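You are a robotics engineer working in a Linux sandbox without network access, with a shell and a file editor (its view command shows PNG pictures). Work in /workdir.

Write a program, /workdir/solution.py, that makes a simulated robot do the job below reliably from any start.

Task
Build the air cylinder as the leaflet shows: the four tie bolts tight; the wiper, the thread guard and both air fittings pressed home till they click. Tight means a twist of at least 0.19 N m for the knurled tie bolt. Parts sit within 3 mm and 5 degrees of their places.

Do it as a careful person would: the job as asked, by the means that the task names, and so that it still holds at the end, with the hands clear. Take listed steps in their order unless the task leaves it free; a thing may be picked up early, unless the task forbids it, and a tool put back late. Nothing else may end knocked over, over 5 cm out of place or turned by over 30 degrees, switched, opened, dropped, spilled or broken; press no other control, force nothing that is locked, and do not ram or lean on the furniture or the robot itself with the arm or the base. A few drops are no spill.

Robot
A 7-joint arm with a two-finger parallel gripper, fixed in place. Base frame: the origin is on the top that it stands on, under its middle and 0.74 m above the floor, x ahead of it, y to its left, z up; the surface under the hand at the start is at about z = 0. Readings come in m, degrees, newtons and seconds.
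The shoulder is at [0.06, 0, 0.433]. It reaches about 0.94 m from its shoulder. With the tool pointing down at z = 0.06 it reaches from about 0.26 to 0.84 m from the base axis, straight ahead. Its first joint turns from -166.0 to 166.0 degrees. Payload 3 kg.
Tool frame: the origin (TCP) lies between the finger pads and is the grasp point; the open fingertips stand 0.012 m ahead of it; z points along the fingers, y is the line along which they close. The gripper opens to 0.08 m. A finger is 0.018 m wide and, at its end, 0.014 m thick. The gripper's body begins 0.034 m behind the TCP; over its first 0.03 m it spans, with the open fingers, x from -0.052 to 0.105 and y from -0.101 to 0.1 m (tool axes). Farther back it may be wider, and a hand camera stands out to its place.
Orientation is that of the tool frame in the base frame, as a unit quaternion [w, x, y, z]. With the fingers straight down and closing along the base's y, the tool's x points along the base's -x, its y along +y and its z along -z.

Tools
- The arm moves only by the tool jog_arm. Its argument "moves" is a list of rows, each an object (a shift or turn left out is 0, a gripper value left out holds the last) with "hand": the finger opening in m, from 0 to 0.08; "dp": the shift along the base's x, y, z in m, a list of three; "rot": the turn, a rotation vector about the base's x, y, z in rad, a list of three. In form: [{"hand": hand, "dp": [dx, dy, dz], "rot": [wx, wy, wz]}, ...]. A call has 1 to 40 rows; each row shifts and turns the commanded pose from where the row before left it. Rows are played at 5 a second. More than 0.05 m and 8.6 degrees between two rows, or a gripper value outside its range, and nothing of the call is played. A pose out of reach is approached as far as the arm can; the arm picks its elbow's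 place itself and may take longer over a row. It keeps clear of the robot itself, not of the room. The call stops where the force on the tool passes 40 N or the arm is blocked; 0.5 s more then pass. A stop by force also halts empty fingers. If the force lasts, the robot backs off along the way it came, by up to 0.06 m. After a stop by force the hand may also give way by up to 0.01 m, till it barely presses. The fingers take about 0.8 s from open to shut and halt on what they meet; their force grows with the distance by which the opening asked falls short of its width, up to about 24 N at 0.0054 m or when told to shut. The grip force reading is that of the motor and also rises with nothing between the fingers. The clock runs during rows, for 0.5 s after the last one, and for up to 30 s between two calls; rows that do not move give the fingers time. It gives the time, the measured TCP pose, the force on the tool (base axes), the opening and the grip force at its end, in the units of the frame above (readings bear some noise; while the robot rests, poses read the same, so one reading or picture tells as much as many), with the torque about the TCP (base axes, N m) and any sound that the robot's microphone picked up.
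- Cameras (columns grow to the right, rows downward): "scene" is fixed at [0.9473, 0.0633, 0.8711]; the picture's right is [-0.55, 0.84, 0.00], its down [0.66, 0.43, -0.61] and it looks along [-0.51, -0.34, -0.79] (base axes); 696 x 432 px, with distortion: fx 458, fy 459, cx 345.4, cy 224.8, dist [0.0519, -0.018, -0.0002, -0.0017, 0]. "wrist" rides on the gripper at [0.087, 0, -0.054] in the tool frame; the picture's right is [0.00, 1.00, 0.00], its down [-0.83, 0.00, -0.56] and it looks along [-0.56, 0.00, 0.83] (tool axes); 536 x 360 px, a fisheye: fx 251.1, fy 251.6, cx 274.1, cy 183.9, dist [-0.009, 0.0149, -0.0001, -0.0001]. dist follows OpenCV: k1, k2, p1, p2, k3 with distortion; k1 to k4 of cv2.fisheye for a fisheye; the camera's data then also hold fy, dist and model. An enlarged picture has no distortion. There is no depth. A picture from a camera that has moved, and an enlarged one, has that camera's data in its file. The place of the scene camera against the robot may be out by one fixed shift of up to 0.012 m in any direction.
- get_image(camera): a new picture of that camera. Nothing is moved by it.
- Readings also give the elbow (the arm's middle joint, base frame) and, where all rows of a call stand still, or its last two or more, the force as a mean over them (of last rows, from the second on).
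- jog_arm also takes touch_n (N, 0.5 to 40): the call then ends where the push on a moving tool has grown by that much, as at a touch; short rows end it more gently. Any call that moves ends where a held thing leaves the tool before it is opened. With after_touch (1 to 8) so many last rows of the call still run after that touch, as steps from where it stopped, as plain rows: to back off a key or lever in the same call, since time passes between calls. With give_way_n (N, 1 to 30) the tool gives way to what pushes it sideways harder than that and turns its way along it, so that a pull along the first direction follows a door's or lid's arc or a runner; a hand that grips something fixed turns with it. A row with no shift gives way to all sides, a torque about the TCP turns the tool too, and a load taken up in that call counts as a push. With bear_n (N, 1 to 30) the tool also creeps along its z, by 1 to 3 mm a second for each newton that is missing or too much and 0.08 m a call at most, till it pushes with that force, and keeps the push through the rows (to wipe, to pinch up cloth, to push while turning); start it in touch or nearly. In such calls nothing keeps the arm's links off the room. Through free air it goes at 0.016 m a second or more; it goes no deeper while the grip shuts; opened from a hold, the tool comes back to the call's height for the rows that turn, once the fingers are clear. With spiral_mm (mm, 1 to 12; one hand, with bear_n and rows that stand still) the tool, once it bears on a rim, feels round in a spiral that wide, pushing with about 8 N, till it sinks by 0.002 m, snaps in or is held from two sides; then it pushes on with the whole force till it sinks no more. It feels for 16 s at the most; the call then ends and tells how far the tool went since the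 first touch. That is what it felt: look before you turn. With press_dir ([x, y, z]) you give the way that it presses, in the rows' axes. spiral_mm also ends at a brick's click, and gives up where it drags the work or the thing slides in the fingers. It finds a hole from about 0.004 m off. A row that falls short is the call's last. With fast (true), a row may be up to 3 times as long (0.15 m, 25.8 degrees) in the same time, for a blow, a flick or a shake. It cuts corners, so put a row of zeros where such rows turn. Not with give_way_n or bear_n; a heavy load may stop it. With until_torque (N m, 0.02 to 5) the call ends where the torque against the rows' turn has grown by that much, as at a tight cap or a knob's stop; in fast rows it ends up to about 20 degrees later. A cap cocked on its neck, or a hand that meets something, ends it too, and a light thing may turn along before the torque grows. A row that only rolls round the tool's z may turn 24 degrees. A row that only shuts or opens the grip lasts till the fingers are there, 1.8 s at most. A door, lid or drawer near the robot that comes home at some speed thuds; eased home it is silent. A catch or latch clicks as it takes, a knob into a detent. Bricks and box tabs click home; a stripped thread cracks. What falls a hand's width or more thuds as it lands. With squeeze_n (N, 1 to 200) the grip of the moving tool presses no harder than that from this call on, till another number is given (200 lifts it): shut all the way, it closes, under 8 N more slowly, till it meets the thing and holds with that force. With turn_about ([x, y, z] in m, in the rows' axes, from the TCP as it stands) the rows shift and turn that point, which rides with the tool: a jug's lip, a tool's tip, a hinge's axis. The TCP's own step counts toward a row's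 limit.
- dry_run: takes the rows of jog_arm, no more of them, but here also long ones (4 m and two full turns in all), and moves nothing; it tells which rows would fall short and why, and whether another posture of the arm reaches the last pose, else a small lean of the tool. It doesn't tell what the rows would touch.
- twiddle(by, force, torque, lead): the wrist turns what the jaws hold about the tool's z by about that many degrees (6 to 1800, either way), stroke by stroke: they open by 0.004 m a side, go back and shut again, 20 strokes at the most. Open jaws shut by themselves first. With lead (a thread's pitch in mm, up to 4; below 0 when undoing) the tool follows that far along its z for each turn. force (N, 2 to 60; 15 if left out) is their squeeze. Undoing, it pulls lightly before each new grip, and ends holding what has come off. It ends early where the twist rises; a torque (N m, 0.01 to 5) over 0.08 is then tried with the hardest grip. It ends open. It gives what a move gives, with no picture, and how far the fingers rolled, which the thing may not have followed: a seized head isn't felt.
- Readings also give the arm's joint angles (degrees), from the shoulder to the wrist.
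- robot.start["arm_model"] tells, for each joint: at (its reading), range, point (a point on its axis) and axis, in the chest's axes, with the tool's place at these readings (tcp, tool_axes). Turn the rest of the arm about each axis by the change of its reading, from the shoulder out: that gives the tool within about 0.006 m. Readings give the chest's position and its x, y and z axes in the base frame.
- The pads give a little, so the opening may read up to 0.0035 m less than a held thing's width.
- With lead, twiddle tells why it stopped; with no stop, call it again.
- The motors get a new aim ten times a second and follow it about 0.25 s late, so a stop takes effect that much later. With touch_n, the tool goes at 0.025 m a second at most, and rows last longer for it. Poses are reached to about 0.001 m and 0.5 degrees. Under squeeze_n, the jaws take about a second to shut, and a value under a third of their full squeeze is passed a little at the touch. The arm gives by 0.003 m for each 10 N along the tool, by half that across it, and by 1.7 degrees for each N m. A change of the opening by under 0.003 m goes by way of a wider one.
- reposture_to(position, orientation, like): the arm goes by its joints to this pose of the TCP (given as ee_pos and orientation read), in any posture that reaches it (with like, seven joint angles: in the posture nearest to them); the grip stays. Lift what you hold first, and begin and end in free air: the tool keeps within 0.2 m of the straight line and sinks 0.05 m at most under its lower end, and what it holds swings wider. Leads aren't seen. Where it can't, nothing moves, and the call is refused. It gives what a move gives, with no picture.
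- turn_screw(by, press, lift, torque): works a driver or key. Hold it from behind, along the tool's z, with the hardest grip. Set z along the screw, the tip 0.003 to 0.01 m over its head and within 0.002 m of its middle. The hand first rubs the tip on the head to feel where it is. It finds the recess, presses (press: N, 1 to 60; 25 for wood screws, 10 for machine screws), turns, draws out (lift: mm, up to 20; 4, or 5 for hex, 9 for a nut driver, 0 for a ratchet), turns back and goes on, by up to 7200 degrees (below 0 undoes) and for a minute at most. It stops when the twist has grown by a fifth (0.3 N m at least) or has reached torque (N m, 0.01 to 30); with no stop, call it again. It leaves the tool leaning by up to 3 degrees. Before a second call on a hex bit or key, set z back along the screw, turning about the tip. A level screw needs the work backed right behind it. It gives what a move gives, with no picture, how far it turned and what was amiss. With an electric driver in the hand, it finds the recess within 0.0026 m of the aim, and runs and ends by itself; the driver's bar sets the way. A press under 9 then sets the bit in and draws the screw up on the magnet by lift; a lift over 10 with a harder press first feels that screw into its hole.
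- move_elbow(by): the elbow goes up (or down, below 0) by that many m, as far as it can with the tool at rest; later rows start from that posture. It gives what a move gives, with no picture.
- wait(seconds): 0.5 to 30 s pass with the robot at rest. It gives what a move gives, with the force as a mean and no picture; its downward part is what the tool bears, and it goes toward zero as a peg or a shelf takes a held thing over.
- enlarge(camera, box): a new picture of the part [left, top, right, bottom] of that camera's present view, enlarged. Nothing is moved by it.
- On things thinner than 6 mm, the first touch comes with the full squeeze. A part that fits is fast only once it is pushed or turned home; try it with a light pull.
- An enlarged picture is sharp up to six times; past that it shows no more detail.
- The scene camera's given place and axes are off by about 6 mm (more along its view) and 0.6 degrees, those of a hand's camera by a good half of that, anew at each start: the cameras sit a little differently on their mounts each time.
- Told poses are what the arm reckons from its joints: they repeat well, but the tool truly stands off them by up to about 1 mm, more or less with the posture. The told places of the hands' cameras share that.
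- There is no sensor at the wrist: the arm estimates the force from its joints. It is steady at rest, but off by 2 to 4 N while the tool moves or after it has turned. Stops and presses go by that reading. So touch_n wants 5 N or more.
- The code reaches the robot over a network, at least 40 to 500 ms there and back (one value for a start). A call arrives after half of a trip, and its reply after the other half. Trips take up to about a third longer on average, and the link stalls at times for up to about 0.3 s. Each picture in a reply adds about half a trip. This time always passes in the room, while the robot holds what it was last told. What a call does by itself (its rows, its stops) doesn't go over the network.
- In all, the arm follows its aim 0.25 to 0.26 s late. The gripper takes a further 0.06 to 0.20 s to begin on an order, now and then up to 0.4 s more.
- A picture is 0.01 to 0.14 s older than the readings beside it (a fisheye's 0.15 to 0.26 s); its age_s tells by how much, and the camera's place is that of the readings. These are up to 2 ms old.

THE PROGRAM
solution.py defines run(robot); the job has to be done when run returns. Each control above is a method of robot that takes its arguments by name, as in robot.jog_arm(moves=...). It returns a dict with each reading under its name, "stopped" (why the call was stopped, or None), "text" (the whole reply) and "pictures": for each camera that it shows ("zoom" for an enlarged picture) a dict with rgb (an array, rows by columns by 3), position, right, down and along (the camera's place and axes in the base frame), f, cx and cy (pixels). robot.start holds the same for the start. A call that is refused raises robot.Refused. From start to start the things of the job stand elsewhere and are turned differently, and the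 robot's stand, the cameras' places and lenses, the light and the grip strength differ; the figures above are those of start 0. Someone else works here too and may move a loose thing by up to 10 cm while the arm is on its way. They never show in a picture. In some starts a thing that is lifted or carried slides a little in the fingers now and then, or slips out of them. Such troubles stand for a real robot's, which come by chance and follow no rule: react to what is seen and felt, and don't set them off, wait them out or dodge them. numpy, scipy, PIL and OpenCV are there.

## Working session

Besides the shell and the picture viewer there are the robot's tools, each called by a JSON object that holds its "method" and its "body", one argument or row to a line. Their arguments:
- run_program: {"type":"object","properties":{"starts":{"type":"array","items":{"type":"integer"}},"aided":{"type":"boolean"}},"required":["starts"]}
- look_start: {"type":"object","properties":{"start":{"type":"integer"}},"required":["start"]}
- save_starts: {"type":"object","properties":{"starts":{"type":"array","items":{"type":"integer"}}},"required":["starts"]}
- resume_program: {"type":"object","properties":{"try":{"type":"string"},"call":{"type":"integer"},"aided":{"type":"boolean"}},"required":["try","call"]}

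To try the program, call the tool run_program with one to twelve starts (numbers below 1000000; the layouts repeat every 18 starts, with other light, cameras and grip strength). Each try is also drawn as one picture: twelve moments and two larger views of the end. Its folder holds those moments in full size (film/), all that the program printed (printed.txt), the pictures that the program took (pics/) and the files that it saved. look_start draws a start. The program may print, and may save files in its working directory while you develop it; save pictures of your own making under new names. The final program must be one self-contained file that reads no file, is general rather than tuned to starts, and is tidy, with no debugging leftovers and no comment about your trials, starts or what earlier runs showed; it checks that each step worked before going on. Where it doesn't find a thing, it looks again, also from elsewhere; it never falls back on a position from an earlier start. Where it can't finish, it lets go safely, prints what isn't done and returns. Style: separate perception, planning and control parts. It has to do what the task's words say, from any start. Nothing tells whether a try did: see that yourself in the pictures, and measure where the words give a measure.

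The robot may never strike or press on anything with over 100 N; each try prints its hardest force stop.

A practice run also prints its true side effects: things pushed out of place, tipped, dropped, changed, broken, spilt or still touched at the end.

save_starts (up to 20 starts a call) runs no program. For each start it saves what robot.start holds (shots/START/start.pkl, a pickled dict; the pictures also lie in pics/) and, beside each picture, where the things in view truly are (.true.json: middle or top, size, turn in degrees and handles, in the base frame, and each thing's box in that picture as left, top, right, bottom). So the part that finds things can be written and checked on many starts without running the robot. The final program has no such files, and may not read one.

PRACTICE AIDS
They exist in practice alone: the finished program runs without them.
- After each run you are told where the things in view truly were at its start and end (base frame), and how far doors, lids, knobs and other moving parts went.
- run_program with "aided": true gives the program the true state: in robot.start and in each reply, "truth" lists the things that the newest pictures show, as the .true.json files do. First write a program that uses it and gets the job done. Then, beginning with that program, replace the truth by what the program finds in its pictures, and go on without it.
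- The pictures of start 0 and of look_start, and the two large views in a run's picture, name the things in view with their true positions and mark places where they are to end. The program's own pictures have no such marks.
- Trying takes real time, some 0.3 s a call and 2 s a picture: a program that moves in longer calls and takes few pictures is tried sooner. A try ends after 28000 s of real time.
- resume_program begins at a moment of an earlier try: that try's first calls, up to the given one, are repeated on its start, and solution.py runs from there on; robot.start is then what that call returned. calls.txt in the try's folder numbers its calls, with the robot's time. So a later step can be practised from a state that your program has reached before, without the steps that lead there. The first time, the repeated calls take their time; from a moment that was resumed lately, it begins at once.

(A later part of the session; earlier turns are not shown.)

```bash
cd /workdir && cat src/d_view.py src/e_search.py src/f_bench.py
```

```text
# ======================================================================================
# Perception
# ======================================================================================

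def slopes_of(rgb):
    even = 4.6 * (rgb + 5.0) ** 0.8
    return [cv2.Sobel(even, -1, *order, scale=1 / 8) for order in ((1, 0), (0, 1))]


def contrast_across(gx, gy, nx, ny):
    across, along = gx * nx + gy * ny, gx * ny - gy * nx
    return np.sqrt(np.maximum((across * across - 3 * along * along).sum(-1), 0))


def edge_weight(contrast):
    """Near 1 for a clear edge, near 0 for grain."""
    return contrast ** 2 / (contrast ** 2 + 6.0 ** 2)


class View:
    """An undistorted picture, the poses of tool and camera, and what is known to block the sight."""

    def __init__(self, picture, tool, mount, blockers=()):
        self.rgb = cv2.GaussianBlur(np.asarray(picture["rgb"], np.float32), (0, 0), 0.8)
        self.size = np.array(self.rgb.shape[1::-1])
        self.focal, self.centre = picture["f"], np.array([picture["cx"], picture["cy"]])
        self.tool, self.pose, self.blockers = tool, tool @ mount, list(blockers)
        self.slopes = slopes_of(self.rgb)

    @property
    def eye(self):
        return self.pose[:3, 3]

    def project(self, points):
        local = (np.asarray(points) - self.eye) @ self.pose[:3, :3]
        return self.focal * local[..., :2] / np.maximum(local[..., 2:], 1e-4) + self.centre

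    def on_level(self, pixel, z):
        ray = self.pose[:3, :3] @ np.r_[(np.asarray(pixel) - self.centre) / self.focal, 1.0]
        return self.eye + ray * (z - self.eye[2]) / min(ray[2], -1e-3)

    def pixel_size(self, point):
        return max(float((point - self.eye) @ self.pose[:3, 2]), 0.02) / self.focal

    def covers(self, pixels, margin=3):
        return np.all((pixels > margin) & (pixels < self.size - 1 - margin), axis=-1)

    def sees(self, points, blockers=()):
        seen = self.covers(self.project(points))
        for shape, pose in [*self.blockers, *blockers]:
            back = inverse(pose)
            seen[seen] = ~shape.hides(apply(back, self.eye), apply(back, points[seen]))
        return seen

    @staticmethod
    def sample(image, pixels):
        return cv2.remap(image, np.float32(pixels), None, cv2.INTER_LINEAR, borderMode=cv2.BORDER_REPLICATE)

    def colours(self, points):
        return self.sample(self.rgb, self.project(points)[None])[0]

    def contrast(self, pixels, normals):
        """How strong an edge runs at pixels (n, m, 2) across the normals (n, 2)."""
        slopes = (self.sample(slope, pixels) for slope in self.slopes)
        return contrast_across(*slopes, *np.float32(normals.T[:, :, None, None])) * self.covers(pixels, 1)


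class Trace:
    """The edges of a shape as one view should show them, and their match with that view."""

    def __init__(self, view, shape, pose, blockers=(), count=60):
        spacing = max(2 * np.pi * min(shape.reach, 0.025) / count, 2 * view.pixel_size(pose[:3, 3]))
        points, tangents, outline = shape.visible_edges(apply(inverse(pose), view.eye), spacing)
        seen = view.sees(apply(pose, points), blockers)
        self.view, self.share = view, seen.sum() / max(len(seen), 1)
        self.points, self.tangents = points[seen], tangents[seen]
        self.weights = np.where(outline[seen], 1.0, 0.4)

    def lay_out(self, pose):
        """The edge points in the room and in the picture, and the edges' normals there."""
        points = apply(pose, self.points)
        pixels = self.view.project(points)
        along = unit(self.view.project(apply(pose, self.points + 1e-4 * self.tangents)) - pixels)
        return points, pixels, np.c_[-along[:, 1], along[:, 0]]

    def match(self, pose, window):
        """For each edge point: where it is, how its picture moves across the edge when it is
        shifted, how far off (px) the nearest edge in the picture lies, and how good that is."""
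        points, pixels, normals = self.lay_out(pose)
        offsets = np.arange(-np.ceil(2.5 * window) - 1, np.ceil(2.5 * window) + 2)
        contrast = self.view.contrast(pixels[:, None] + normals[:, None] * offsets[:, None], normals)
        left, mid, right = contrast[:, :-2], contrast[:, 1:-1], contrast[:, 2:]
        peak = (mid > left) & (mid >= right)
        where = offsets[1:-1] + peak * 0.5 * (right - left) / np.maximum(2 * mid - left - right, 1e-6)
        nearness = peak * np.exp(-0.5 * (where / window) ** 2)
        best = np.arange(len(points)), np.argmax(nearness * mid / (mid + 20.0), axis=1)
        moved = self.view.project(points[:, None] + 1e-5 * np.eye(3)) - pixels[:, None]
        slope = np.einsum("nij,nj->ni", moved, normals) / 1e-5
        return points, slope, where[best], nearness[best] * edge_weight(mid[best])

    def scores(self, pose, shifts):
        """The share of the edges that the picture bears out, for each shift of the pose."""
        points, _, normals = self.lay_out(pose)
        contrast = self.view.contrast(self.view.project(points[:, None] + shifts), normals)
        return self.weights @ edge_weight(contrast) / self.weights.sum()


@dataclass
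class Fit:
    pose: np.ndarray
    support: float = 0.0  # the share of its edges in sight that the pictures bear out
    share: float = 0.0  # the share of its edges that nothing hides
    evidence: float = 0.0  # grows with the number of edges that are borne out


def refine(views, shape, pose, freedom, blockers=(), pivot=(0, 0, 0), windows=(3, 2, 1.5, 1, 1), prior=None):
    """Draws the shape's edges onto those of the views. freedom is a 6 x n matrix whose columns
    are the shifts and turns (about pivot) by which the pose may plausibly differ from prior."""
    traces = [Trace(view, shape, pose, blockers, 100) for view in views]
    traces = [trace for trace in traces if len(trace.points) >= 8]
    if not traces:
        return Fit(pose)
    prior = pose if prior is None else prior
    change = np.r_[apply(pose, pivot) - apply(prior, pivot), to_rotvec(pose[:3, :3] @ prior[:3, :3].T)]
    amounts = np.linalg.lstsq(freedom, change, rcond=None)[0]
    for window in np.repeat(windows, 2):
        matrix, vector = np.eye(len(amounts)), -amounts
        for trace in traces:
            points, slope, offset, quality = trace.match(pose, window)
            jacobian = np.c_[slope, np.cross(points - apply(pose, pivot), slope)] @ freedom
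            weighted = jacobian.T * (quality * trace.weights * 0.5)
            matrix, vector = matrix + weighted @ jacobian, vector + weighted @ offset
        step = np.linalg.solve(matrix, vector)
        amounts, pose = amounts + step, nudged(pose, freedom @ step, pivot)
    borne = sum(trace.match(pose, 1.3)[3] @ trace.weights for trace in traces)
    total = sum(trace.weights.sum() for trace in traces)
    return Fit(pose, borne / total, max(trace.share for trace in traces), borne - 0.35 * total)


def freedom_of(shift=(0, 0, 0), angle=(0, 0, 0), axes=np.eye(3)):
    """The freedom to shift (m) along and to turn (degrees) about the given axes."""
    spread = np.r_[shift, np.radians(angle)]
    return (np.kron(np.eye(2), axes) * spread)[:, spread > 0]


def slide(view, shape, pose, reach, axes=np.eye(3)[:2], blockers=()):
    """The shift of the pose, by up to reach along one or two axes, that fits the view best."""
    trace = Trace(view, shape, pose, blockers, 40)
    if len(trace.points) < 8:
        return Fit(pose)
    count = int(min(np.ceil(reach / (1.5 * view.pixel_size(apply(pose, shape.middle)))), 900 ** (1 / len(axes))))
    steps = np.linspace(-reach, reach, 2 * count + 1)
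    shifts = np.array(list(itertools.product(steps, repeat=len(axes)))) @ axes
    scores = trace.scores(pose, shifts)
    return Fit(shifted(pose, shifts[np.argmax(scores)]), float(scores.max()), trace.share)


class Overhead:
    """A view redrawn as if its camera looked straight down, as maps of its edges by direction."""

    DIRECTIONS = 12
    BORDER = 200

    def __init__(self, view, ignored=()):
        centre = view.on_level(view.size / 2, 0.0)
        self.eye, self.cell = view.eye, max(view.pixel_size(centre), 0.8 * MM)
        corners = np.array([view.on_level(view.size * corner, 0.0) for corner in np.ndindex(2, 2)])
        corners = np.clip(corners, centre - 350 * self.cell, centre + 350 * self.cell)
        x, y = np.meshgrid(*(np.arange(corners[:, i].min(), corners[:, i].max(), self.cell) for i in (0, 1)))
        self.grid = np.dstack([x, y, 0 * x])
        pixels = view.project(self.grid)
        slopes, covered = slopes_of(view.sample(view.rgb, pixels)), np.uint8(view.covers(pixels))
        for shape, pose in ignored:
            outline = cv2.convexHull(np.int32(self.cells_of(apply(pose, shape.cloud))))
            cv2.polylines(cv2.fillConvexPoly(covered, outline, 0), [outline], True, 0, 5)
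        self.maps = []
        for angle in np.arange(self.DIRECTIONS) * np.pi / self.DIRECTIONS:
            weight = edge_weight(contrast_across(*slopes, float(np.cos(angle)), float(np.sin(angle))) / 2)
            self.maps.append(np.pad(np.uint16(255 * cv2.GaussianBlur(weight, (0, 0), 0.7) * covered), self.BORDER))

    def cells_of(self, points):
        """The columns and rows at which points appear."""
        rays = points - self.eye
        return ((self.eye + rays * self.eye[2] / np.maximum(-rays[:, 2:], 0.01) - self.grid[0, 0]) / self.cell)[:, :2]

    def match(self, patterns, count):
        """Slides patterns of edges over the maps. Each has a yaw, the rows and columns where it holds, and its
        points' offsets and tangents. Returns the points on the table and the yaws of the best matches."""
        best, best_yaw = np.zeros(self.grid.shape[:2], np.uint16), np.zeros(self.grid.shape[:2])
        for yaw, tile, offsets, tangents in patterns:
            score = np.zeros_like(best[tile])
            corners = np.clip(np.round(offsets).astype(int), -self.BORDER, self.BORDER) + self.BORDER
            directions = np.round((np.arctan2(tangents[:, 1], tangents[:, 0]) / np.pi + 0.5) * self.DIRECTIONS).astype(int)
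            for (x, y), direction in zip(corners + (tile[1].start, tile[0].start), directions % self.DIRECTIONS):
                score += self.maps[direction][y:y + score.shape[0], x:x + score.shape[1]]
            best_yaw[tile][score > best[tile]] = yaw
            best[tile] = np.maximum(best[tile], score)
        for _ in range(count):
            row, col = np.unravel_index(np.argmax(best), best.shape)
            yield self.grid[row, col], best_yaw[row, col]
            cv2.circle(best, (int(col), int(row)), 10, 0, -1)

    def search(self, kind, count):
        """The upright poses at which the rims of that kind's face are best borne out."""
        rims, whole = kind.shape.rims(kind.face[1] * MM), (slice(0, None), slice(0, None))
        nearer = 1 - (kind.level + kind.face[1] * MM) / self.eye[2]
        patterns = ((yaw, whole, rims[:, :3] @ turn("z", yaw)[:2].T * MM / nearer / self.cell, rims[:, 3:] @ turn("z", yaw).T)
                    for yaw in np.arange(0, max(kind.symmetry, 1), min(4.0, 0.2 / kind.shape.radius)))
        return [at_height(frame(turn("z", yaw), self.eye + (point - self.eye) * nearer), kind.level)
                for point, yaw in self.match(patterns, count)]

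    def search_resting(self, kind, rest, count):
        """The poses, like rest but for place and heading, at which that kind's edges are best borne out."""
        shape, height = kind.shape, apply(rest, kind.shape.middle)[2]
        turns = int(np.ceil(shape.reach / 0.003)) + 2 if kind.symmetry or 20 < tilt(rest) < 160 else 0
        sectors = np.linspace(0, 360, 8 * turns, endpoint=False).reshape(8, -1) if turns else np.zeros((1, 1))

        def pose_at(point, yaw):
            return frame(turn("z", yaw), (point + (self.eye - point) * height / self.eye[2]) * (1, 1, 0)) @ rest

        def patterns():
            rows, cols = (np.array_split(np.arange(size), size // 130 + 1) for size in self.grid.shape[:2])
            for row, col, yaws in itertools.product(rows, cols, sectors):
                tile, centre = (slice(row[0], row[-1] + 1), slice(col[0], col[-1] + 1)), (int(row.mean()), int(col.mean()))
                eye = apply(inverse(pose_at(self.grid[centre], yaws.mean())), self.eye)
                points, tangents, outline = shape.visible_edges(eye, shape.reach / 10)
                ranks = np.cumsum(1 + 2 * outline)
                chosen = np.searchsorted(ranks, np.linspace(1, ranks[-1], 71))
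                for yaw in yaws:
                    pose = pose_at(self.grid[centre], yaw)
                    a, b = (self.cells_of(apply(pose, (points + step * tangents)[chosen])) for step in (0, 1e-4))
                    yield yaw, tile, a - centre[::-1], b - a

        return [pose_at(point, yaw) for point, yaw in self.match(patterns(), count)]


def tool_of(reply):
    return frame(Rotation.from_quat(np.roll(reply["orientation"], -1)).as_matrix(), reply["ee_pos"])


def camera_of(picture):
    axes = np.array([picture["right"], picture["down"], picture["along"]]).T
    return frame(Rotation.from_matrix(axes).as_matrix(), picture["position"])


def fingers_of(tool, opening):
    return [(FINGER, tool @ frame(turn("z", side)) @ frame(None, (0, opening / 2, 0))) for side in (0, 180)]


class Camera:
    """The wrist camera and its place on the tool."""

    def __init__(self, robot):
        picture = robot.start["pictures"]["wrist"]
        self.robot, self.focal = robot, picture["f"]
        self.centre, self.size = np.array([picture["cx"], picture["cy"]]), np.array(picture["rgb"].shape[1::-1])
        self.told_mount = inverse(tool_of(robot.start)) @ camera_of(picture)
        self.mount = self.told_mount

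    def take(self, tool, opening, point, radius):
        """An enlarged view of all that lies within radius of point."""
        x, y, z = local = apply(inverse(tool @ self.mount), point)
        middle = self.centre + self.focal * np.arctan2(np.hypot(x, y), z) * unit((x, y))
        half = int(np.clip(self.focal * np.arctan(radius / norm(local)), 40, self.size.min() / 2 - 1))
        left, top = np.clip(np.round(middle) - half, 0, self.size - 2 * half - 1).astype(int).tolist()
        picture = self.robot.enlarge(camera="wrist", box=[left, top, left + 2 * half, top + 2 * half])["pictures"]["zoom"]
        tool = frame(camera_of(picture)[:3, :3] @ self.told_mount[:3, :3].T, tool[:3, 3])
        return View(picture, tool, self.mount, fingers_of(tool, opening))

    def calibrate(self, sightings):
        """Corrects the mount from (view, pose of the base) pairs. Returns the base's true pose
        and how far the sightings then disagree."""
        top = (0, 0, BASE.shape.height)

        def base_of(x):
            return frame(turn("z", x[8]), (x[6], x[7], 0.0))

        def misses(x):
            rows = []
            for view, pose in sightings:
                seen, base = view.tool @ nudged(self.told_mount, x[:6]) @ inverse(view.pose) @ pose, base_of(x)
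                rows += [(apply(seen, top) - apply(base, top)) / MM,
                         np.degrees(to_rotvec(seen[:3, :3] @ base[:3, :3].T)) * (1.5, 1.5, 3)]
            return np.concatenate([*rows, x[:3] / MM / 30, np.degrees(x[3:6]) / 5])

        first = sightings[0][1]
        result = optimize.least_squares(misses, [*np.zeros(6), *first[:2, 3], heading(first)], loss="soft_l1", f_scale=0.5)
        self.mount = nudged(self.told_mount, result.x[:6])
        return base_of(result.x), float(np.std(result.fun)) * MM


HUES = {"red": (-15, 10), "orange": (10, 23), "bronze": (23, 34), "yellow": (34, 65), "green": (100, 170),
        "blue": (190, 230), "wood": (12, 45)}
SHADES = {"black": (0, 0.8), "grey": (0.6, 9), "white": (1.15, 9)}
CLEAR_FIT, FAIR_FIT, WEAK_FIT = 0.6, 0.45, 0.4


@dataclass(eq=False)
class Thing:
    kind: Kind
    pose: np.ndarray = None
    support: float = 0.0  # how well it was seen there; 0 when it has since been missed
    loose: bool = True
    astray: bool = False  # whether it may lie otherwise than it was laid out
    run: float = 0.0  # how far (mm) a bolt has been turned down its thread

    @property
    def body(self):
        return self.kind.shape, self.pose

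    @property
    def middle(self):
        return apply(self.pose, self.kind.shape.middle)

    def is_over(self, pose):
        return self.pose is not None and norm((self.middle - pose[:3, 3])[:2]) < 0.05

    def is_at(self, pose):
        """Whether it has been seen to stand at that pose."""
        if not self.support:
            return False
        ends = np.outer((0, self.kind.shape.height), UP)
        askew = self.kind.symmetry and abs(wrap(heading(self.pose) - heading(pose))) > 1.8
        return not askew and np.abs(apply(self.pose, ends) - apply(pose, ends)).max() < 2.5 * MM and tilt(self.pose) < 4

    def adopt(self, fit):
        reverse = self.kind.reversible and tilt(fit.pose) > 135
        self.pose, self.support = self.kind.shape.flipped(fit.pose) if reverse else fit.pose, fit.support


class Bench:
    """What is known of the things on the bench, and how views add to it."""

    def __init__(self):
        self.base, self.fixture, self.leaflet, self.wall = (Thing(kind, loose=False) for kind in (BASE, FIXTURE, LEAFLET, WALL))
        self.parts = [Thing(step.kind) for step in STEPS]
        self.things = [Thing(STAND, np.eye(4), loose=False), self.base, self.fixture, self.leaflet, self.wall,
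                       Thing(BLOCK), *self.parts, Thing(SEAL_REST)]
        self.table_colour = np.ones(3)

    def thing(self, kind):
        return next(thing for thing in self.things if thing.kind is kind)

    def bodies(self, *without):
        return [thing.body for thing in self.things if thing.pose is not None and thing not in without]

    def floor(self, *without):
        """The height above which no loose thing is met, wherever it may have been put."""
        tops = [thing.kind.level + thing.kind.shape.height for thing in self.things if thing.loose and thing not in without]
        return max(tops) + 0.025

    def settle(self):
        """Things that have gone astray and are not yet found are taken to have fallen straight down."""
        for thing in self.parts:
            if thing.astray and not thing.support and thing.pose is not None:
                thing.pose = raised(thing.pose, -apply(thing.pose, thing.kind.shape.cloud)[:, 2].min())

    def set_base(self, pose):
        self.base.pose = self.fixture.pose = pose
        self.set_leaflet(pose @ frame(turn("y", LEAFLET_LEAN), (-0.2, 0, 0)))

    def set_leaflet(self, pose):
        """The leaflet stands before a wall, so the arm stays on this side of it."""
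        self.leaflet.pose = pose
        behind = apply(inverse(self.base.pose), pose[:3, 3])[0] - 0.21
        self.wall.pose = self.base.pose @ frame(None, (behind, 0, 0))

    def is_like(self, kind, colours):
        """Which of the colours, as the camera saw them, go with that kind."""
        hue, saturation, value = cv2.cvtColor(np.float32([colours / self.table_colour]), cv2.COLOR_RGB2HSV)[0].T
        if kind.colour in HUES:
            low, high = HUES[kind.colour]
            return (saturation > 0.22) & ((hue - low) % 360 <= high - low)
        low, high = SHADES[kind.colour]
        return (saturation * np.minimum(value, 1) < 0.2) & (low <= value) & (value <= high)

    def has_colour(self, view, kind, pose):
        around = np.linspace(0, 2 * np.pi, 24, endpoint=False)
        radius, height = kind.face
        points = np.c_[radius * np.cos(around), radius * np.sin(around), height + 0 * around] * MM
        return self.is_like(kind, np.median(view.colours(apply(pose, points)), axis=0, keepdims=True))[0]

    def fit(self, view, thing, pose, reach=0.0):
        """The thing's pose near the given one, standing on the same level."""
        kind, others = thing.kind, self.bodies(thing)
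        if reach:
            pose = slide(view, kind.shape, pose, reach, blockers=others).pose
        lean = 0.15 if kind is BOLT else 0
        freedom = freedom_of((0.004, 0.004, 0.0004), (lean, lean, 2 if kind.symmetry or thing.astray else 0))
        return refine([view], kind.shape, pose, freedom, others, (0, 0, kind.face[1] * MM), (3, 2, 1.5, 1))

    def fit_height(self, view, thing, pose, reach):
        """The thing's pose within reach above or below the given one."""
        shape, others = thing.kind.shape, self.bodies(thing)
        guess = slide(view, shape, pose, reach, np.array([UP, view.tool[:3, 1] * MM / reach]), others)
        freedom = freedom_of((0.0002, 0.0002, 0.003), (0, 0, 1 if thing.kind.symmetry else 0))
        return refine([view], shape, guess.pose, freedom, others, prior=pose)

    def keep_track(self, view, thing):
        """Notes where a thing that stands free may have been nudged to."""
        fit = self.fit(view, thing, thing.pose, 0.008)
        if fit.support > CLEAR_FIT:
            thing.pose = at_height(fit.pose, thing.pose[2, 3])

    def find_base(self, view):
        self.table_colour = np.median(view.rgb[::4, ::4].reshape(-1, 3), axis=0)
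        fits = [fit_base(view, pose) for pose in Overhead(view).search(BASE, 3)]
        fits = [fit for fit in fits if fit.support * fit.share > CLEAR_FIT]
        fits = [fit for fit in fits if slide(view, FIXTURE.shape, fit.pose, 0.003, blockers=[(BASE.shape, fit.pose)]).support > FAIR_FIT]
        if not fits:
            return False
        best = max(fits, key=lambda fit: fit.support * fit.share)
        self.set_base(frame(turn("z", heading(best.pose)), (*best.pose[:2, 3], 0.0)))
        return True

    def find_leaflet(self, view):
        guess = self.leaflet.pose
        poses = [nudged(guess, (*guess[:3, 1] * aside, 0, 0, np.radians(yaw))) for aside in (-0.09, 0.09) for yaw in range(-10, 11)]
        best = max((slide(view, LEAFLET.shape, pose, 0.09) for pose in poses), key=lambda fit: fit.support)
        best = refine([view], LEAFLET.shape, best.pose, freedom_of((0.01, 0.01, 0.003), (1, 1, 2)), windows=(6, 4, 3, 2, 1))
        if best.support > FAIR_FIT:
            self.set_leaflet(best.pose)
        return best.support > FAIR_FIT

    def notice(self, view, content=CLEAR_FIT):
        """Checks the loose things that a wide view should show, and searches it for those that are
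        not known as well as content."""
        loose = [thing for thing in self.things if thing.loose]
        for thing in loose:
            if thing.support and view.covers(view.project(thing.middle), 20):
                fit = self.fit(view, thing, thing.pose, 0.004)
                if fit.share > 0.7 and fit.support < 0.38:
                    thing.support = 0.0
        upright = [thing for thing in loose if not thing.astray]
        wanted = dict.fromkeys(thing.kind for thing in upright if thing.support < content)
        overhead = Overhead(view) if wanted else None
        for kind in wanted:
            alike = [thing for thing in upright if thing.kind is kind]
            for pose in overhead.search(kind, 4 + 2 * len(alike)):
                if self.has_colour(view, kind, pose):
                    self.consider(view, alike, pose)

    def consider(self, view, alike, pose):
        """Takes the pose for one of several like things, if it is better founded than what is known."""
        def is_there(other):
            return other.pose is not None and norm((other.pose - pose)[:3, 3]) < max(other.kind.face[0] + 5, 20) * MM

        thing = min(alike, key=lambda other: (not is_there(other), other.support))
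        fit = self.fit(view, thing, pose)
        support = fit.support * min(fit.share / 0.75, 1.0)
        rivals = [other.support if other.loose else 1.0 for other in (self.base, *self.parts) if is_there(other)]
        if support > max(thing.support + 0.08 * (not is_there(thing)), FAIR_FIT, *rivals):
            thing.pose, thing.support = at_height(fit.pose, pose[2, 3]), support

    def search_astray(self, view, thing):
        """Fits of a thing that may lie any way up, on other things too, or be back in its holder; the best first."""
        kind, fits = thing.kind, []
        known = [other for other in (self.leaflet, *self.parts) if other is not thing and (other.support or not other.loose)]
        overhead = Overhead(view, [other.body for other in known])
        rests = [rest for rest in kind.shape.rests if not (kind.reversible and tilt(rest) > 135)]
        for rest, level in itertools.product(rests, (0.004, 0.038)):
            for pose in overhead.search_resting(kind, raised(rest, level), 6):
                middle = apply(pose, kind.shape.middle)
                rise = self.ground_level(middle) - level
                pose = shifted(pose, (view.eye - middle) * rise / (view.eye - middle)[2])
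                if abs(rise) < 0.012 and self.is_like(kind, view.colours(apply(pose, kind.shape.cloud))).mean() > 0.12:
                    fits.append(self.fit(view, thing, pose, 0.002))
        if kind.level:
            fits += [self.fit(view, thing, pose) for pose in overhead.search(kind, 4) if self.has_colour(view, kind, pose)]
        return sorted((fit for fit in fits if fit.support > WEAK_FIT and fit.share > 0.4), key=lambda fit: -fit.evidence)

    def ground_level(self, point):
        """The height of the surface that a thing would lie on there."""
        for thing in (self.thing(BLOCK), self.base, self.fixture):
            shape = thing.kind.shape
            if thing.pose is not None and shape.solids[0].area.contains(*apply(inverse(thing.pose), point)[:2] / MM):
                return shape.solids[0].top * MM
        return 0.0


def triangulate(views, shape, pose, others):
    """The pose in all six freedoms, from two views, of a shape that the first one shows at pose."""
    sight = unit(apply(pose, shape.middle) - views[0].eye)
    axis = unit(np.cross(sight, pose[:3, 2]))
    poses = [nudged(pose, np.r_[0, 0, 0, axis * np.radians(angle)], shape.middle) for angle in range(-20, 21, 4)]
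    guess = max((slide(views[-1], shape, pose, 0.02, sight[None], others) for pose in poses), key=lambda fit: fit.support)
    freedom = freedom_of((0.004, 0.004, 0.004), (4, 4, 4))

    def best_of(*starts):
        fits = (refine(views, shape, start, freedom, others, shape.middle, (6, 4, 3, 2, 1.5, 1)) for start in starts)
        return max(fits, key=lambda fit: fit.evidence)

    pose = best_of(pose, guess.pose).pose
    return best_of(pose, shape.flipped(pose))


def fit_base(view, pose):
    freedom = freedom_of((0.01, 0.01, 0.01), (1, 1, 2))
    return refine([view], BASE.shape, pose, freedom, pivot=(0, 0, BASE.shape.height), windows=(5, 4, 3, 2, 1.5, 1, 1))


def fit_held(view, shape, hold, others, swivel, play=1.0):
    """The pose of a held shape that was at hold in the tool's frame, and may since have turned between the
    pads by up to swivel and slid between them: downward, and sideways by play times as much."""
    pose, across = view.tool @ hold, view.tool[:3, 1]
    pivot, axes = apply(inverse(hold), PAD_MIDDLE), np.c_[play * unit(np.cross(across, UP)), across, UP]
    freedom = np.c_[freedom_of((0.002, 0.0005, 0.002), axes=axes), freedom_of(angle=(0.7, 3, 1), axes=view.tool[:3, :3])]

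    def fit_at(angle, reach):
        guess = nudged(pose, np.r_[0, 0, 0, np.radians(angle) * across], pivot)
        guess = slide(view, shape, guess, reach, axes.T[[0, 2]], others).pose
        return refine([view], shape, guess, freedom, others, pivot, (8, 5, 3, 2, 1.5, 1))

    def merit(fit):
        return fit.support - 6 * norm(apply(fit.pose, pivot) - apply(pose, pivot))

    best = max(refine([view], shape, pose, freedom / 4, others, pivot), fit_at(0, 0.003), key=merit)
    for angle in sorted(range(-swivel, swivel + 1, 6), key=abs):
        best = max(best, fit_at(angle, 0.006 if angle else 0.009), key=merit)
        if best.support > CLEAR_FIT:
            break
    return best


def fit_held_bolt(view, shape, hold, others, swivel):
    """A bolt is too slim to show how far off it is, so it is taken to slide only downward."""
    for angle in (swivel, 0):
        fit = fit_held(view, shape, hold, others, angle, play=0.03)
        fit.pose = fit_thread(view, fit.pose)
        if fit.pose is None:
            return Fit(None)
        hold = inverse(view.tool) @ fit.pose
    return fit


def fit_thread(view, pose):
    """A held bolt's lean toward the camera hardly shows in its outline, so it is read from where
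    the dark shank gives way to the bright thread. Returns the corrected pose, or None."""
    across, knob = view.tool[:3, 1], apply(inverse(pose) @ view.tool, PAD_MIDDLE) * UP
    facing, (radius, height) = heading(inverse(pose) @ view.tool), BOLT_THREAD
    arc = np.array([turn("z", facing + aside) @ (radius, 0, height) for aside in range(-40, 41, 10)]) * MM
    poses = [nudged(pose, np.r_[0, 0, 0, angle * across], knob) for angle in np.radians(np.arange(-15, 20, 0.05))]
    red = view.sample(view.rgb, view.project([apply(leant, arc) for leant in poses]))[..., 0].mean(1)
    rise = 12 * ndimage.gaussian_filter1d(np.log(red + 10), 4, order=1)
    steps = np.flatnonzero((rise > 0.14) & (rise == ndimage.maximum_filter1d(rise, 41)))
    return poses[steps[0]] if len(steps) else None
```

```bash
cd /workdir && cat src/g_kin.py src/h_plan.py src/i_grasp.py; cat dev/smoke.py
```

```text
# ======================================================================================
# Planning
# ======================================================================================

TOOL_DOWN = np.diag([-1.0, 1.0, -1.0])


def tool_pose(point, yaw, pitch=0.0):
    """The tool at point. Its camera looks toward yaw, and the fingers lean that way by pitch."""
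    return frame(turn("z", yaw) @ turn("y", -pitch) @ TOOL_DOWN, point)


def tool_yaw(pose):
    return float(np.degrees(np.arctan2(-pose[0, 1], pose[1, 1])))


def tool_pitch(pose):
    return float(np.degrees(np.arctan2(-pose[2, 0], -pose[2, 2])))


def turns(axis, angles):
    return Rotation.from_rotvec(np.outer(angles, axis))


def turn_toward(axis, u, w, product=0.0):
    """The turn (rad) about axis that brings u nearest to w; by how much more or less it has to be
    turned to have that scalar product with w; and whether it can have it. For rows of vectors."""
    across = u - np.outer(u @ axis, axis)
    a, b = (across * w).sum(-1), (np.cross(axis, u) * w).sum(-1)
    cosine = (product - ((u - across) * w).sum(-1)) / np.hypot(a, b)
    return np.arctan2(b, a), np.arccos(np.clip(cosine, -1, 1)), np.abs(cosine) <= 1


class Kinematics:
    """The arm as robot.start describes it."""

    def __init__(self, start):
        model, chest = start["arm_model"], np.array(start["chest position"])
        self.zero, self.limits = np.array(model["at"]), np.array(model["range"])
        self.points, self.axes = np.array(model["point"]) + chest, unit(model["axis"])
        self.tool = frame(tool_of(start)[:3, :3], model["tcp"] + chest)
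        self.shoulder = self.points[0]

    def bearing(self, point):
        return float(np.degrees(np.arctan2(point[1] - self.shoulder[1], point[0] - self.shoulder[0])))

    def distance(self, point):
        return norm((np.asarray(point) - self.shoulder)[:2])

    def forward(self, joints):
        """The tool's pose, and a point and the direction of each joint's axis."""
        rotation, shift, points, axes = np.eye(3), np.zeros(3), [], []
        for point, axis, angle in zip(self.points, self.axes, np.radians(joints - self.zero)):
            points.append(rotation @ point + shift)
            axes.append(rotation @ axis)
            rotation = rotation @ from_rotvec(axis * angle)
            shift = points[-1] - rotation @ point
        return frame(rotation, shift) @ self.tool, np.array(points), np.array(axes)

    def slack(self, joints):
        """How far the joints are from the nearest of their stops."""
        return np.minimum(joints - self.limits[:, 0], self.limits[:, 1] - joints).min(-1)

    def postures(self, pose):
        """All joint angles for the pose. The last joint's angle is tried in steps; the distance of
        the wrist from the shoulder then gives the elbow's, and the others follow."""
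        axes, (shoulder, elbow, wrist, flange) = self.axes, self.points[[0, 3, 4, 6]]
        spins, sides = (grid.ravel() for grid in np.meshgrid(np.radians(np.arange(*self.limits[6]) - self.zero[6]), (1, -1)))
        motion = pose @ inverse(self.tool)
        from_hand = turns(axes[6], spins).apply(apply(inverse(motion), shoulder) - flange) + flange - wrist
        lower, upper = wrist - elbow, shoulder - elbow
        product = (lower @ lower + upper @ upper - (from_hand ** 2).sum(1)) / 2
        folded, opened, spans = turn_toward(axes[3], lower[None], upper, product)
        from_forearm = turns(axes[3], opened - folded).apply(upper) - lower
        straight, bent, bends = turn_toward(axes[5], from_hand, axes[4], from_forearm @ axes[4])
        nods = straight + sides * bent
        rolls = turn_toward(axes[4], turns(axes[5], nods).apply(from_hand), from_forearm)[0]
        outer = np.c_[folded - opened, rolls, nods, spins]
        upper_arm = Rotation.from_matrix(motion[:3, :3])
        for axis, angles in zip(axes[:2:-1], outer.T[::-1]):
            upper_arm = upper_arm * turns(axis, -angles)
        x, y, z = (upper_arm * Rotation.from_euler("ZYZ", self.zero[:3], degrees=True)).as_matrix().T
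        inner = np.degrees(np.c_[np.arctan2(z[1], z[0]), np.arccos(np.clip(z[2], -1, 1)), np.arctan2(y[2], -x[2])])
        outer = np.degrees(outer) + self.zero[3:]
        joints = np.vstack([np.c_[angles, outer][spans & bends] for angles in (inner, inner * (1, -1, 1) + (180, 0, 180))])
        joints = self.limits.mean(1) + wrap(joints - self.limits.mean(1))
        return joints[self.slack(joints) > 1.5]

    def track(self, pose, joints):
        """The joint angles that the arm comes to when it is jogged to the pose, or None if it falls short."""
        for _ in range(16):
            tool, points, axes = self.forward(joints)
            miss = np.r_[pose[:3, 3] - tool[:3, 3], 0.3 * cv2.Rodrigues(pose[:3, :3] @ tool[:3, :3].T)[0][:, 0]]
            if norm(miss) < 2e-4:
                return joints if self.slack(joints) > 0.3 else None
            jacobian = np.c_[np.cross(axes, tool[:3, 3] - points), 0.3 * axes]
            change = np.degrees(jacobian @ np.linalg.solve(jacobian.T @ jacobian + 2e-5 * np.eye(6), miss))
            joints = joints + change * min(1.0, 10.0 / np.abs(change).max())
        return None

    def upright(self, joints):
        """The arm drawn up with the tool hanging down, facing the same way as at these joint angles."""
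        return np.array([np.clip(self.bearing(self.forward(joints)[1][4]), -100, 100), -10, 0, 135, 0, 55, joints[6]])


@dataclass
class Stance:
    pose: np.ndarray
    joints: np.ndarray
    strain: float = 0.0  # how awkward and cramped it is


CONTORTED = 200  # the strain of a posture with the elbow far aside or the forearm rolled over


def box_gap(points, boxes):
    """The least distance of points from boxes (n, 3, 2), by the axis along which it is widest."""
    gaps = np.maximum(boxes[:, None, :, 0] - points, points - boxes[:, None, :, 1])
    return float(gaps.max(-1).min(initial=1.0))


def box_corners(boxes):
    return np.array([corner for sides in boxes for corner in itertools.product(*sides)])


class Space:
    """The room that obstacles leave to the arm, for one opening of the hand and one load."""

    BODY = np.array([[(-22, 21), (-101, 101), (-46, -33)], [(-23, 26), (-102, 104), (-78, -46)],
                     [(-23, 35), (-102, 104), (-125, -78)], [(-52, -22), (-17, 17), (-82, -43)],
                     [(76, 98), (-14, 14), (-66, -45)], [(76, 110), (-14, 14), (-82, -55)],
                     [(26, 85), (-10, 10), (-98, -66)], [(-44, 46), (-44, 44), (-210, -100)],
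                     [(-35, 35), (-90, 0), (-155, -112)]]) * MM
    BODY_CORNERS = box_corners(BODY)
    BODY_MARGIN = 0.003
    FREE_AIR = 0.02
    EASY_REACH = 0.5

    def __init__(self, kinematics, obstacles, opening, load=None, fold=180):
        """load is a shape and its pose in the tool's frame; postures with the elbow bent beyond fold come last."""
        self.kinematics, self.obstacles, self.load, self.fold = kinematics, obstacles, load, fold
        self.points = np.vstack([apply(pose, shape.cloud) for shape, pose in obstacles])
        self.tree = spatial.cKDTree(self.points, balanced_tree=False)
        self.fingers = np.array([[(-wide, wide), sorted((side * opening / 2 / MM, side * (opening / 2 / MM + thick))), span]
                                 for wide, thick, span in ((9, 15, (-6, 12)), (10, 21, (-17, -6)), (11, 26, (-34, -17)))
                                 for side in (-1, 1)]) * MM
        if load:
            self.load_box = np.c_[load[0].low, load[0].high][None] * MM

    def stance(self, pose):
        """The least strained stance at pose in which the arm's links are clear, or None."""
        postures, best = self.kinematics.postures(pose), Stance(pose, None, 2.2 * CONTORTED)
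        swivel, roll = np.abs(postures[:, [2, 4]].T)
        strains = swivel * (1 + swivel / 90) + roll / 3 + np.maximum(15 - self.kinematics.slack(postures), 0) ** 2
        strains += CONTORTED * ((swivel > 45) | (roll > np.clip(40 + 2 * postures[:, 5], 40, 135)))
        strains = np.maximum(strains, (2 * CONTORTED + strains / 20) * (postures[:, 3] + swivel / 12 > self.fold))
        while strains.min(initial=best.strain) < best.strain:
            joints = postures[np.argmin(strains)]
            gap = self.arm_gap(joints) / MM
            strain = strains.min() + 3 * max(20 - gap, 0)
            if gap > 4 and strain < best.strain:
                best = Stance(pose, joints, strain)
            strains[np.abs(postures - joints).max(1) < 12] = np.inf
        return None if best.joints is None else best

    def beside(self, stance, shift):
        """The stance that a straight shift leads to, or None if it is out of reach or the links are not clear."""
        pose = shifted(stance.pose, shift)
        joints = self.kinematics.track(pose, stance.joints)
        if joints is None or self.arm_gap(joints) < min(self.arm_gap(stance.joints) - 4 * MM, 0):
            return None
        return Stance(pose, joints, stance.strain)

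    def lowest(self, pose):
        corners = [self.BODY_CORNERS, box_corners(self.fingers[:2])]
        if self.load:
            corners.append(apply(self.load[1], box_corners(self.load_box)))
        return float(apply(pose, np.vstack(corners))[:, 2].min())

    def hand_gap(self, pose):
        """The clearance of the hand; its body has to keep farther off than its fingers."""
        local = apply(inverse(pose), self.points)
        local = local[np.all(np.abs(local - (0.02, 0, -0.1)) < 0.18, axis=1)]
        gap = min(box_gap(local, self.BODY), apply(pose, self.BODY_CORNERS)[:, 2].min()) - self.BODY_MARGIN
        return min(gap, box_gap(local, self.fingers))

    def arm_gap(self, joints):
        tool, points, axes = self.kinematics.forward(joints)
        elbow, wrist = points[3], points[4]
        crook, bulge = wrist - 0.24 * axes[4], wrist + 0.075 * axes[5]
        links = ((elbow, crook), (crook, wrist), (wrist, apply(tool, (0, 0, -0.207))), (wrist - 0.03 * axes[5], bulge),
                 (bulge, bulge - 0.2 * axes[4]), (elbow - 0.06 * axes[3], elbow + 0.06 * axes[3]),
                 (points[2], points[2] - 0.06 * axes[2]))
        spine = np.linspace(*np.swapaxes(links, 0, 1), 16)
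        return min(wrist[2], bulge[2], self.tree.query(spine, distance_upper_bound=0.1)[0].min()) - 0.062

    def load_gap(self, pose):
        return box_gap(apply(inverse(pose @ self.load[1]), self.points), self.load_box) if self.load else 1.0

    def gap(self, stance):
        return min(self.hand_gap(stance.pose), self.arm_gap(stance.joints), self.load_gap(stance.pose))

    def line_is_clear(self, a, b):
        """Whether a straight shift keeps its distance, or at least the distance that it starts with."""
        shift = b.pose[:3, 3] - a.pose[:3, 3]
        poses = [shifted(a.pose, share * shift) for share in np.linspace(0, 1, int(norm(shift) / 0.012) + 2)]
        for gap in (self.hand_gap, self.load_gap):
            least = min(gap(a.pose) - MM, 0.008)
            if any(gap(pose) < least for pose in poses[1:]):
                return False
        return True

    def swing_is_clear(self, a, b, floor, air):
        for joints in np.linspace(a, b, int(np.abs(b - a).max() / 4) + 3):
            pose = self.kinematics.forward(joints)[0]
            if self.lowest(pose) < floor - 0.015 or self.gap(Stance(pose, joints)) < air:
                return False
        return True

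    def way_up(self, start, floor, air=FREE_AIR):
        """Stances, joined by straight lines, from start to where hand and load are above floor
        and have that much air round them."""
        rise = max(floor - self.lowest(start.pose), air + 0.004 - self.gap(start))
        if rise < 2 * MM:
            return [start]
        point = start.pose[:3, 3]
        bearing = self.kinematics.bearing(point) + (0 if self.kinematics.distance(point) < self.EASY_REACH else 180)
        backward = tool_yaw(start.pose) + (180 if tool_pitch(start.pose) > 0 else 0)
        ways = [turn("z", way)[:, 0] for way in (*(bearing + swerve for swerve in (0, 35, -35, 70, -70)), backward)]
        options = [(0.0, rise + more, [(0.5, 0.5)]) for more in (0, 0.03, 0.06, 0.09)]
        options += [(length * way, rise, [(0.5, 0.5), (0.5, 0.08), (1, 0.3), (0, 0.4), (0, 0.8)])
                    for length in (0.02, 0.04, 0.07, 0.1, 0.14, 0.18, 0.23) for way in ways]
        for aside, lift, bends in options:
            top = self.beside(start, aside + lift * UP)
            for across, up in bends if top and self.gap(top) > air + 2 * MM else ():
                via = self.beside(start, across * aside + up * lift * UP)
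                if via and self.line_is_clear(start, via) and self.line_is_clear(via, top):
                    return [start, top] if across == up else [start, via, top]
        return None

    def route(self, start, goals, floor, air):
        """For the first goal that has them: the way up from start, the joint angles by way of which
        the arm swings over, and the way down to that goal."""
        way_out = cache(lambda height: self.way_up(start, height, air))
        for goal in goals:
            way_in = cache(lambda height: self.way_up(goal, height, air))
            for detour, height in itertools.product(((), (0,), (1,), (0, 1)), np.arange(floor, 0.3, 0.04)):
                up = way_out(height) or way_out(floor)
                down = up and way_in(floor) and (way_in(height) or way_in(floor))
                if not down:
                    break
                ends = up[-1].joints, down[-1].joints
                vias = [self.kinematics.upright(ends[end]) for end in detour]
                if all(self.swing_is_clear(a, b, floor, air) for a, b in itertools.pairwise([ends[0], *vias, ends[1]])):
                    return up, vias, down[::-1]
        return None

    def viewpoints(self, mount, point, distance, floor, joints, yaws=range(0, 360, 30), blockers=()):
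        """Stances from which the camera sees point from that distance; first the handiest with no blocker in the way.
        They look down at a slant, since flat faces glare when they are seen square on."""
        options = []
        for yaw, pitch in itertools.product(yaws, (0, 15, 30)):
            sight = tool_pose((0, 0, 0), yaw, pitch + 20)[:3, 2]
            pose = tool_pose(point - distance * sight, yaw, pitch) @ frame(None, -mount[:3, 3])
            stance = self.kinematics.distance(pose[:3, 3]) > 0.3 and self.stance(raised(pose, max(floor - self.lowest(pose), 0)))
            if stance and stance.strain < CONTORTED:
                eye = apply(stance.pose, mount[:3, 3])
                hidden = any(shape.hides(apply(inverse(at), eye), apply(inverse(at), [point]))[0] for shape, at in blockers)
                options.append(((hidden, effort(joints, stance.joints) + 4 * pitch), eye, stance))
        for _, eye, stance in sorted(options, key=lambda option: option[0]):
            if self.gap(stance) > self.FREE_AIR and not STAND.shape.hides(eye, np.array([point]))[0]:
                yield stance


def effort(a, b):
    return float(np.abs(a - b) @ (0.5, 0.5, 0.3, 0.3, 0.2, 0.2, 0.25))


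PAD = np.array([(x, 0, z) for x in np.linspace(-9, 9, 19) for z in np.linspace(-5.5, 12, 18)]) * MM
PITCHES = (0, 10, -10, 18, -20, 25, 29, -30, 32, -38, -43, -48, -56)


def grasp_pose(step, pose, yaw, pitch):
    """The tool's pose, for about that yaw and pitch, with the pads' contact centred on the part's axis."""
    shape, (tips, top) = step.kind.shape, np.array(step.grip) * MM
    ground = apply(pose, shape.cloud)[:, 2].min() + 1.2 * MM
    pose = nudged(pose, (0, 0, 0, 0, 0, np.radians(step.skew)), shape.middle)
    if tilt(pose) > 135:
        pose, tips, top = shape.flipped(pose), shape.height - top + 1.5 * MM, shape.height - tips + 1.5 * MM
    axes, axis = tool_pose((0, 0, 0), yaw, pitch)[:3, :3], pose[:3, 2]
    axes = aligning(axes[:, 1], unit(axes[:, 1] - axis * (axis @ axes[:, 1]))) @ axes
    pad = PAD @ axes.T @ pose[:3, :3]
    contact = pad[pad[:, 2] <= pad[:, 2].min() + top - tips].mean(0) + step.overhang * MM * axes[:, 2] @ pose[:3, :3]
    tool = frame(axes, apply(pose, (*(np.array(step.centre) * MM - contact[:2]), tips - pad[:, 2].min())))
    return raised(tool, max(ground - apply(tool, PAD)[:, 2].min(), 0.0))


def is_lying(pose):
    return 30 < tilt(pose) < 150


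def grips_for(step, pose):
    """The ways to grip a part at pose: the proper one, and then makeshifts that are good enough
    to turn it over or to move it to where there is more room."""
    shape, makeshift = step.kind.shape, partial(replace, step, pitches=(90, -90), overhang=0.0)
    height = shape.height / MM
    if step.kind is HEAD:
        by_lug = [makeshift(width=32, grip=(9, 25), centre=PORT)] if abs(pose[2, 1]) < 0.2 else []
        by_spigot = makeshift(width=49.6, grip=(1.5, 7), pitches=(180,))
        return [step, *by_lug] if tilt(pose) < 150 else [*by_lug, by_spigot]
    if not is_lying(pose):
        return [step] if step.kind.sunk else [step, makeshift(overhang=9.0)]
    if height > 60:
        radii = np.arange(0, 40, 0.1)
        width = 2 * radii[shape.contains(np.c_[radii, 0 * radii, height / 2 + 0 * radii])].max()
        return [step, *(makeshift(width=width, grip=(tips, tips + 18)) for tips in (90, 62, 34) if tips < step.grip[0] - 20)]
    return [step, *(makeshift(skew=skew, width=height, grip=(height / 2 - 10, height / 2 + 10)) for skew in (90, 70, 110)),
            *(makeshift(skew=skew) for skew in (22, -22))]


def pitch_of(hold):
    """The pitch at which the hand holds the part upright."""
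    return float(np.degrees(np.arctan2(-hold[0, 2], -hold[2, 2])))


def opening_for(step):
    return min(step.width * MM + 0.014, 0.08)


def lift_for(kind):
    """How far a part has to go straight up to come free of where it is laid out."""
    return 0.008 + (BLOCK.shape.height - kind.level if kind.sunk else 0.0)


def best_stances(space, poses, joints):
    """The stances for those (pose, cost) options that are in reach and clear, the best first."""
    stances = []
    for pose, cost in poses:
        gap = space.hand_gap(pose)
        stance = space.stance(pose) if gap > 0.3 * MM else None
        if stance:
            stance.strain += cost + max(16 - gap / MM, 0) ** 2
            stances.append(stance)
    return sorted(stances, key=lambda stance: stance.strain + effort(joints, stance.joints) / 2)


def grasps(space, step, pose, joints, pitches=PITCHES):
    """Stances that grip a part at pose; those with which it is best put in come first."""
    if is_lying(pose):
        along = np.degrees(np.arctan2(pose[1, 2], pose[0, 2])) + step.skew
        yaws = [(along, 0), (along + 180, 0)]
    elif step.kind.symmetry:
        yaws = [(heading(pose) + yaw, abs(wrap(2 * yaw + 180))) for yaw in range(0, 360, 180 if any(step.centre) else 15)]
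    else:
        yaws = [(yaw, 0) for yaw in range(0, 360, 10)]
    options = []
    for pitch, (yaw, cost) in itertools.product({*step.pitches, *pitches}, yaws):
        tool = grasp_pose(step, pose, yaw, pitch)
        misfits = np.abs(wrap(pitch_of(step.kind.handier(inverse(tool) @ pose)) - np.array(step.pitches)))
        reaches_over = tool[:3, 2] @ pose[:3, :2] @ step.centre > 5
        if not reaches_over:
            options.append((tool, cost + min(7 * misfits + 30 * np.maximum(misfits - 125, 0) + 25 * np.arange(len(misfits)))))
    return best_stances(space, options, joints)


def placings(space, kind, seat, hold, joints):
    """Stances that put a part, held at hold in the tool's frame, at seat; last of all those that only just fit."""
    facing = tool_yaw(seat @ inverse(hold)) - heading(seat)
    for spacing in (15, 3):
        spins = [0] if kind.symmetry else np.arange(0, 360, spacing) - facing
        yield from best_stances(space, [(seat @ frame(turn("z", spin)) @ inverse(hold), 0) for spin in spins], joints)


def free_spot(space, base, near):
    """A point on the table, well within reach, that has room all round."""
    def merit(point):
        room = np.linalg.norm((space.points - point)[:, :2], axis=1).min()
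        return min(room, 0.15) - 0.5 * max(abs(space.kinematics.distance(point) - 0.48) - 0.08, 0) - 0.03 * norm(point - near)

    grid = itertools.product(np.arange(-0.12, 0.25, 0.03), np.arange(-0.45, 0.46, 0.03), [0.0])
    return max(apply(base, list(grid)), key=merit)


def set_downs(space, step, hold, spot, joints):
    """Stances that put a held part down at spot: upright if it stands well and the hand can hold it
    nearly so; or else on its side, pointing so that it is then easily gripped; or else upside down."""
    shape = step.kind.shape

    def misfit_of(pose, wanted):
        if not shape.sides:
            return abs(tilt(pose) - wanted)
        return min(tilt(pose @ inverse(rest)) for rest in shape.rests if round(tilt(rest)) == wanted)

    def best_for(yaw, wanted, leeway):
        options = []
        for tool in (tool_pose(spot, yaw, pitch) for pitch in range(-92, 81, 4)):
            if (misfit := misfit_of(tool @ hold, wanted)) < leeway:
                points = apply(tool @ hold, shape.cloud)
                options.append((shifted(tool, spot - (*points.mean(0)[:2], points[:, 2].min())), 25 * misfit))
        return best_stances(space, options, joints)[:1]

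    for wanted, leeway in [(90, 45)] if step.kind.sunk else [(0, 18), (90, 8), (90, 24), (180, 18)]:
        stances = [stance for yaw in range(0, 360, 30) for stance in best_for(yaw, wanted, leeway)]
        for stance in stances if wanted == 90 else ():
            stance.strain += min((grasp.strain for grasp in grasps(space, step, stance.pose @ hold, joints)), default=5 * CONTORTED)
        yield from sorted(stances, key=lambda stance: stance.strain + effort(joints, stance.joints) / 2)


def standoff(space, without, thing, grasp):
    """The stance just before a grasp, from which the hand goes straight to it; None if there is no room.
    without is the space as it would be without the thing."""
    points = apply(thing.pose, thing.kind.shape.cloud) - grasp.pose[:3, 3]
    for back in (-grasp.pose[:3, 2], UP, unit(-grasp.pose[:3, 2] * (1, 1, 0.45))):
        between = np.abs(points @ np.cross(back, grasp.pose[:3, 1])) < 0.015
        stance = space.beside(grasp, back * (0.034 + (points[between] @ back).max(initial=0)))
        if stance and space.gap(stance) > 0 and without.line_is_clear(grasp, stance):
            return stance
    return None


exec(open('/workdir/dev/q7.py').read().split("if __name__")[0])
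run='022_start149'; j=job(run,0); D,view=load(run); n0=_N[0]; old=[t.pose for t in j.bench.parts]
for t in j.bench.things:
    if t.loose: t.pose,t.support=None,0.
for n in [n for n in D['views'] if n<=n0][-6:]: j.bench.notice(view(n),.8)
print([round(float(t.support),2) for t in j.bench.parts])
run='022_start146'; j=job(run,9); D,view=load(run); t=j.bench.parts[9]; t.support,t.astray=0,True; it=iter((248,252,255,252,255))
j.look=lambda *a: view(next(it)); j.visit=lambda *a,**k: True
print(j.is_seated(STEPS[9],t),t.support,tilt(t.pose),[round(tool_pitch(s.pose)) for s in itertools.islice(j.pick_ups(STEPS[9],t),3)])
```

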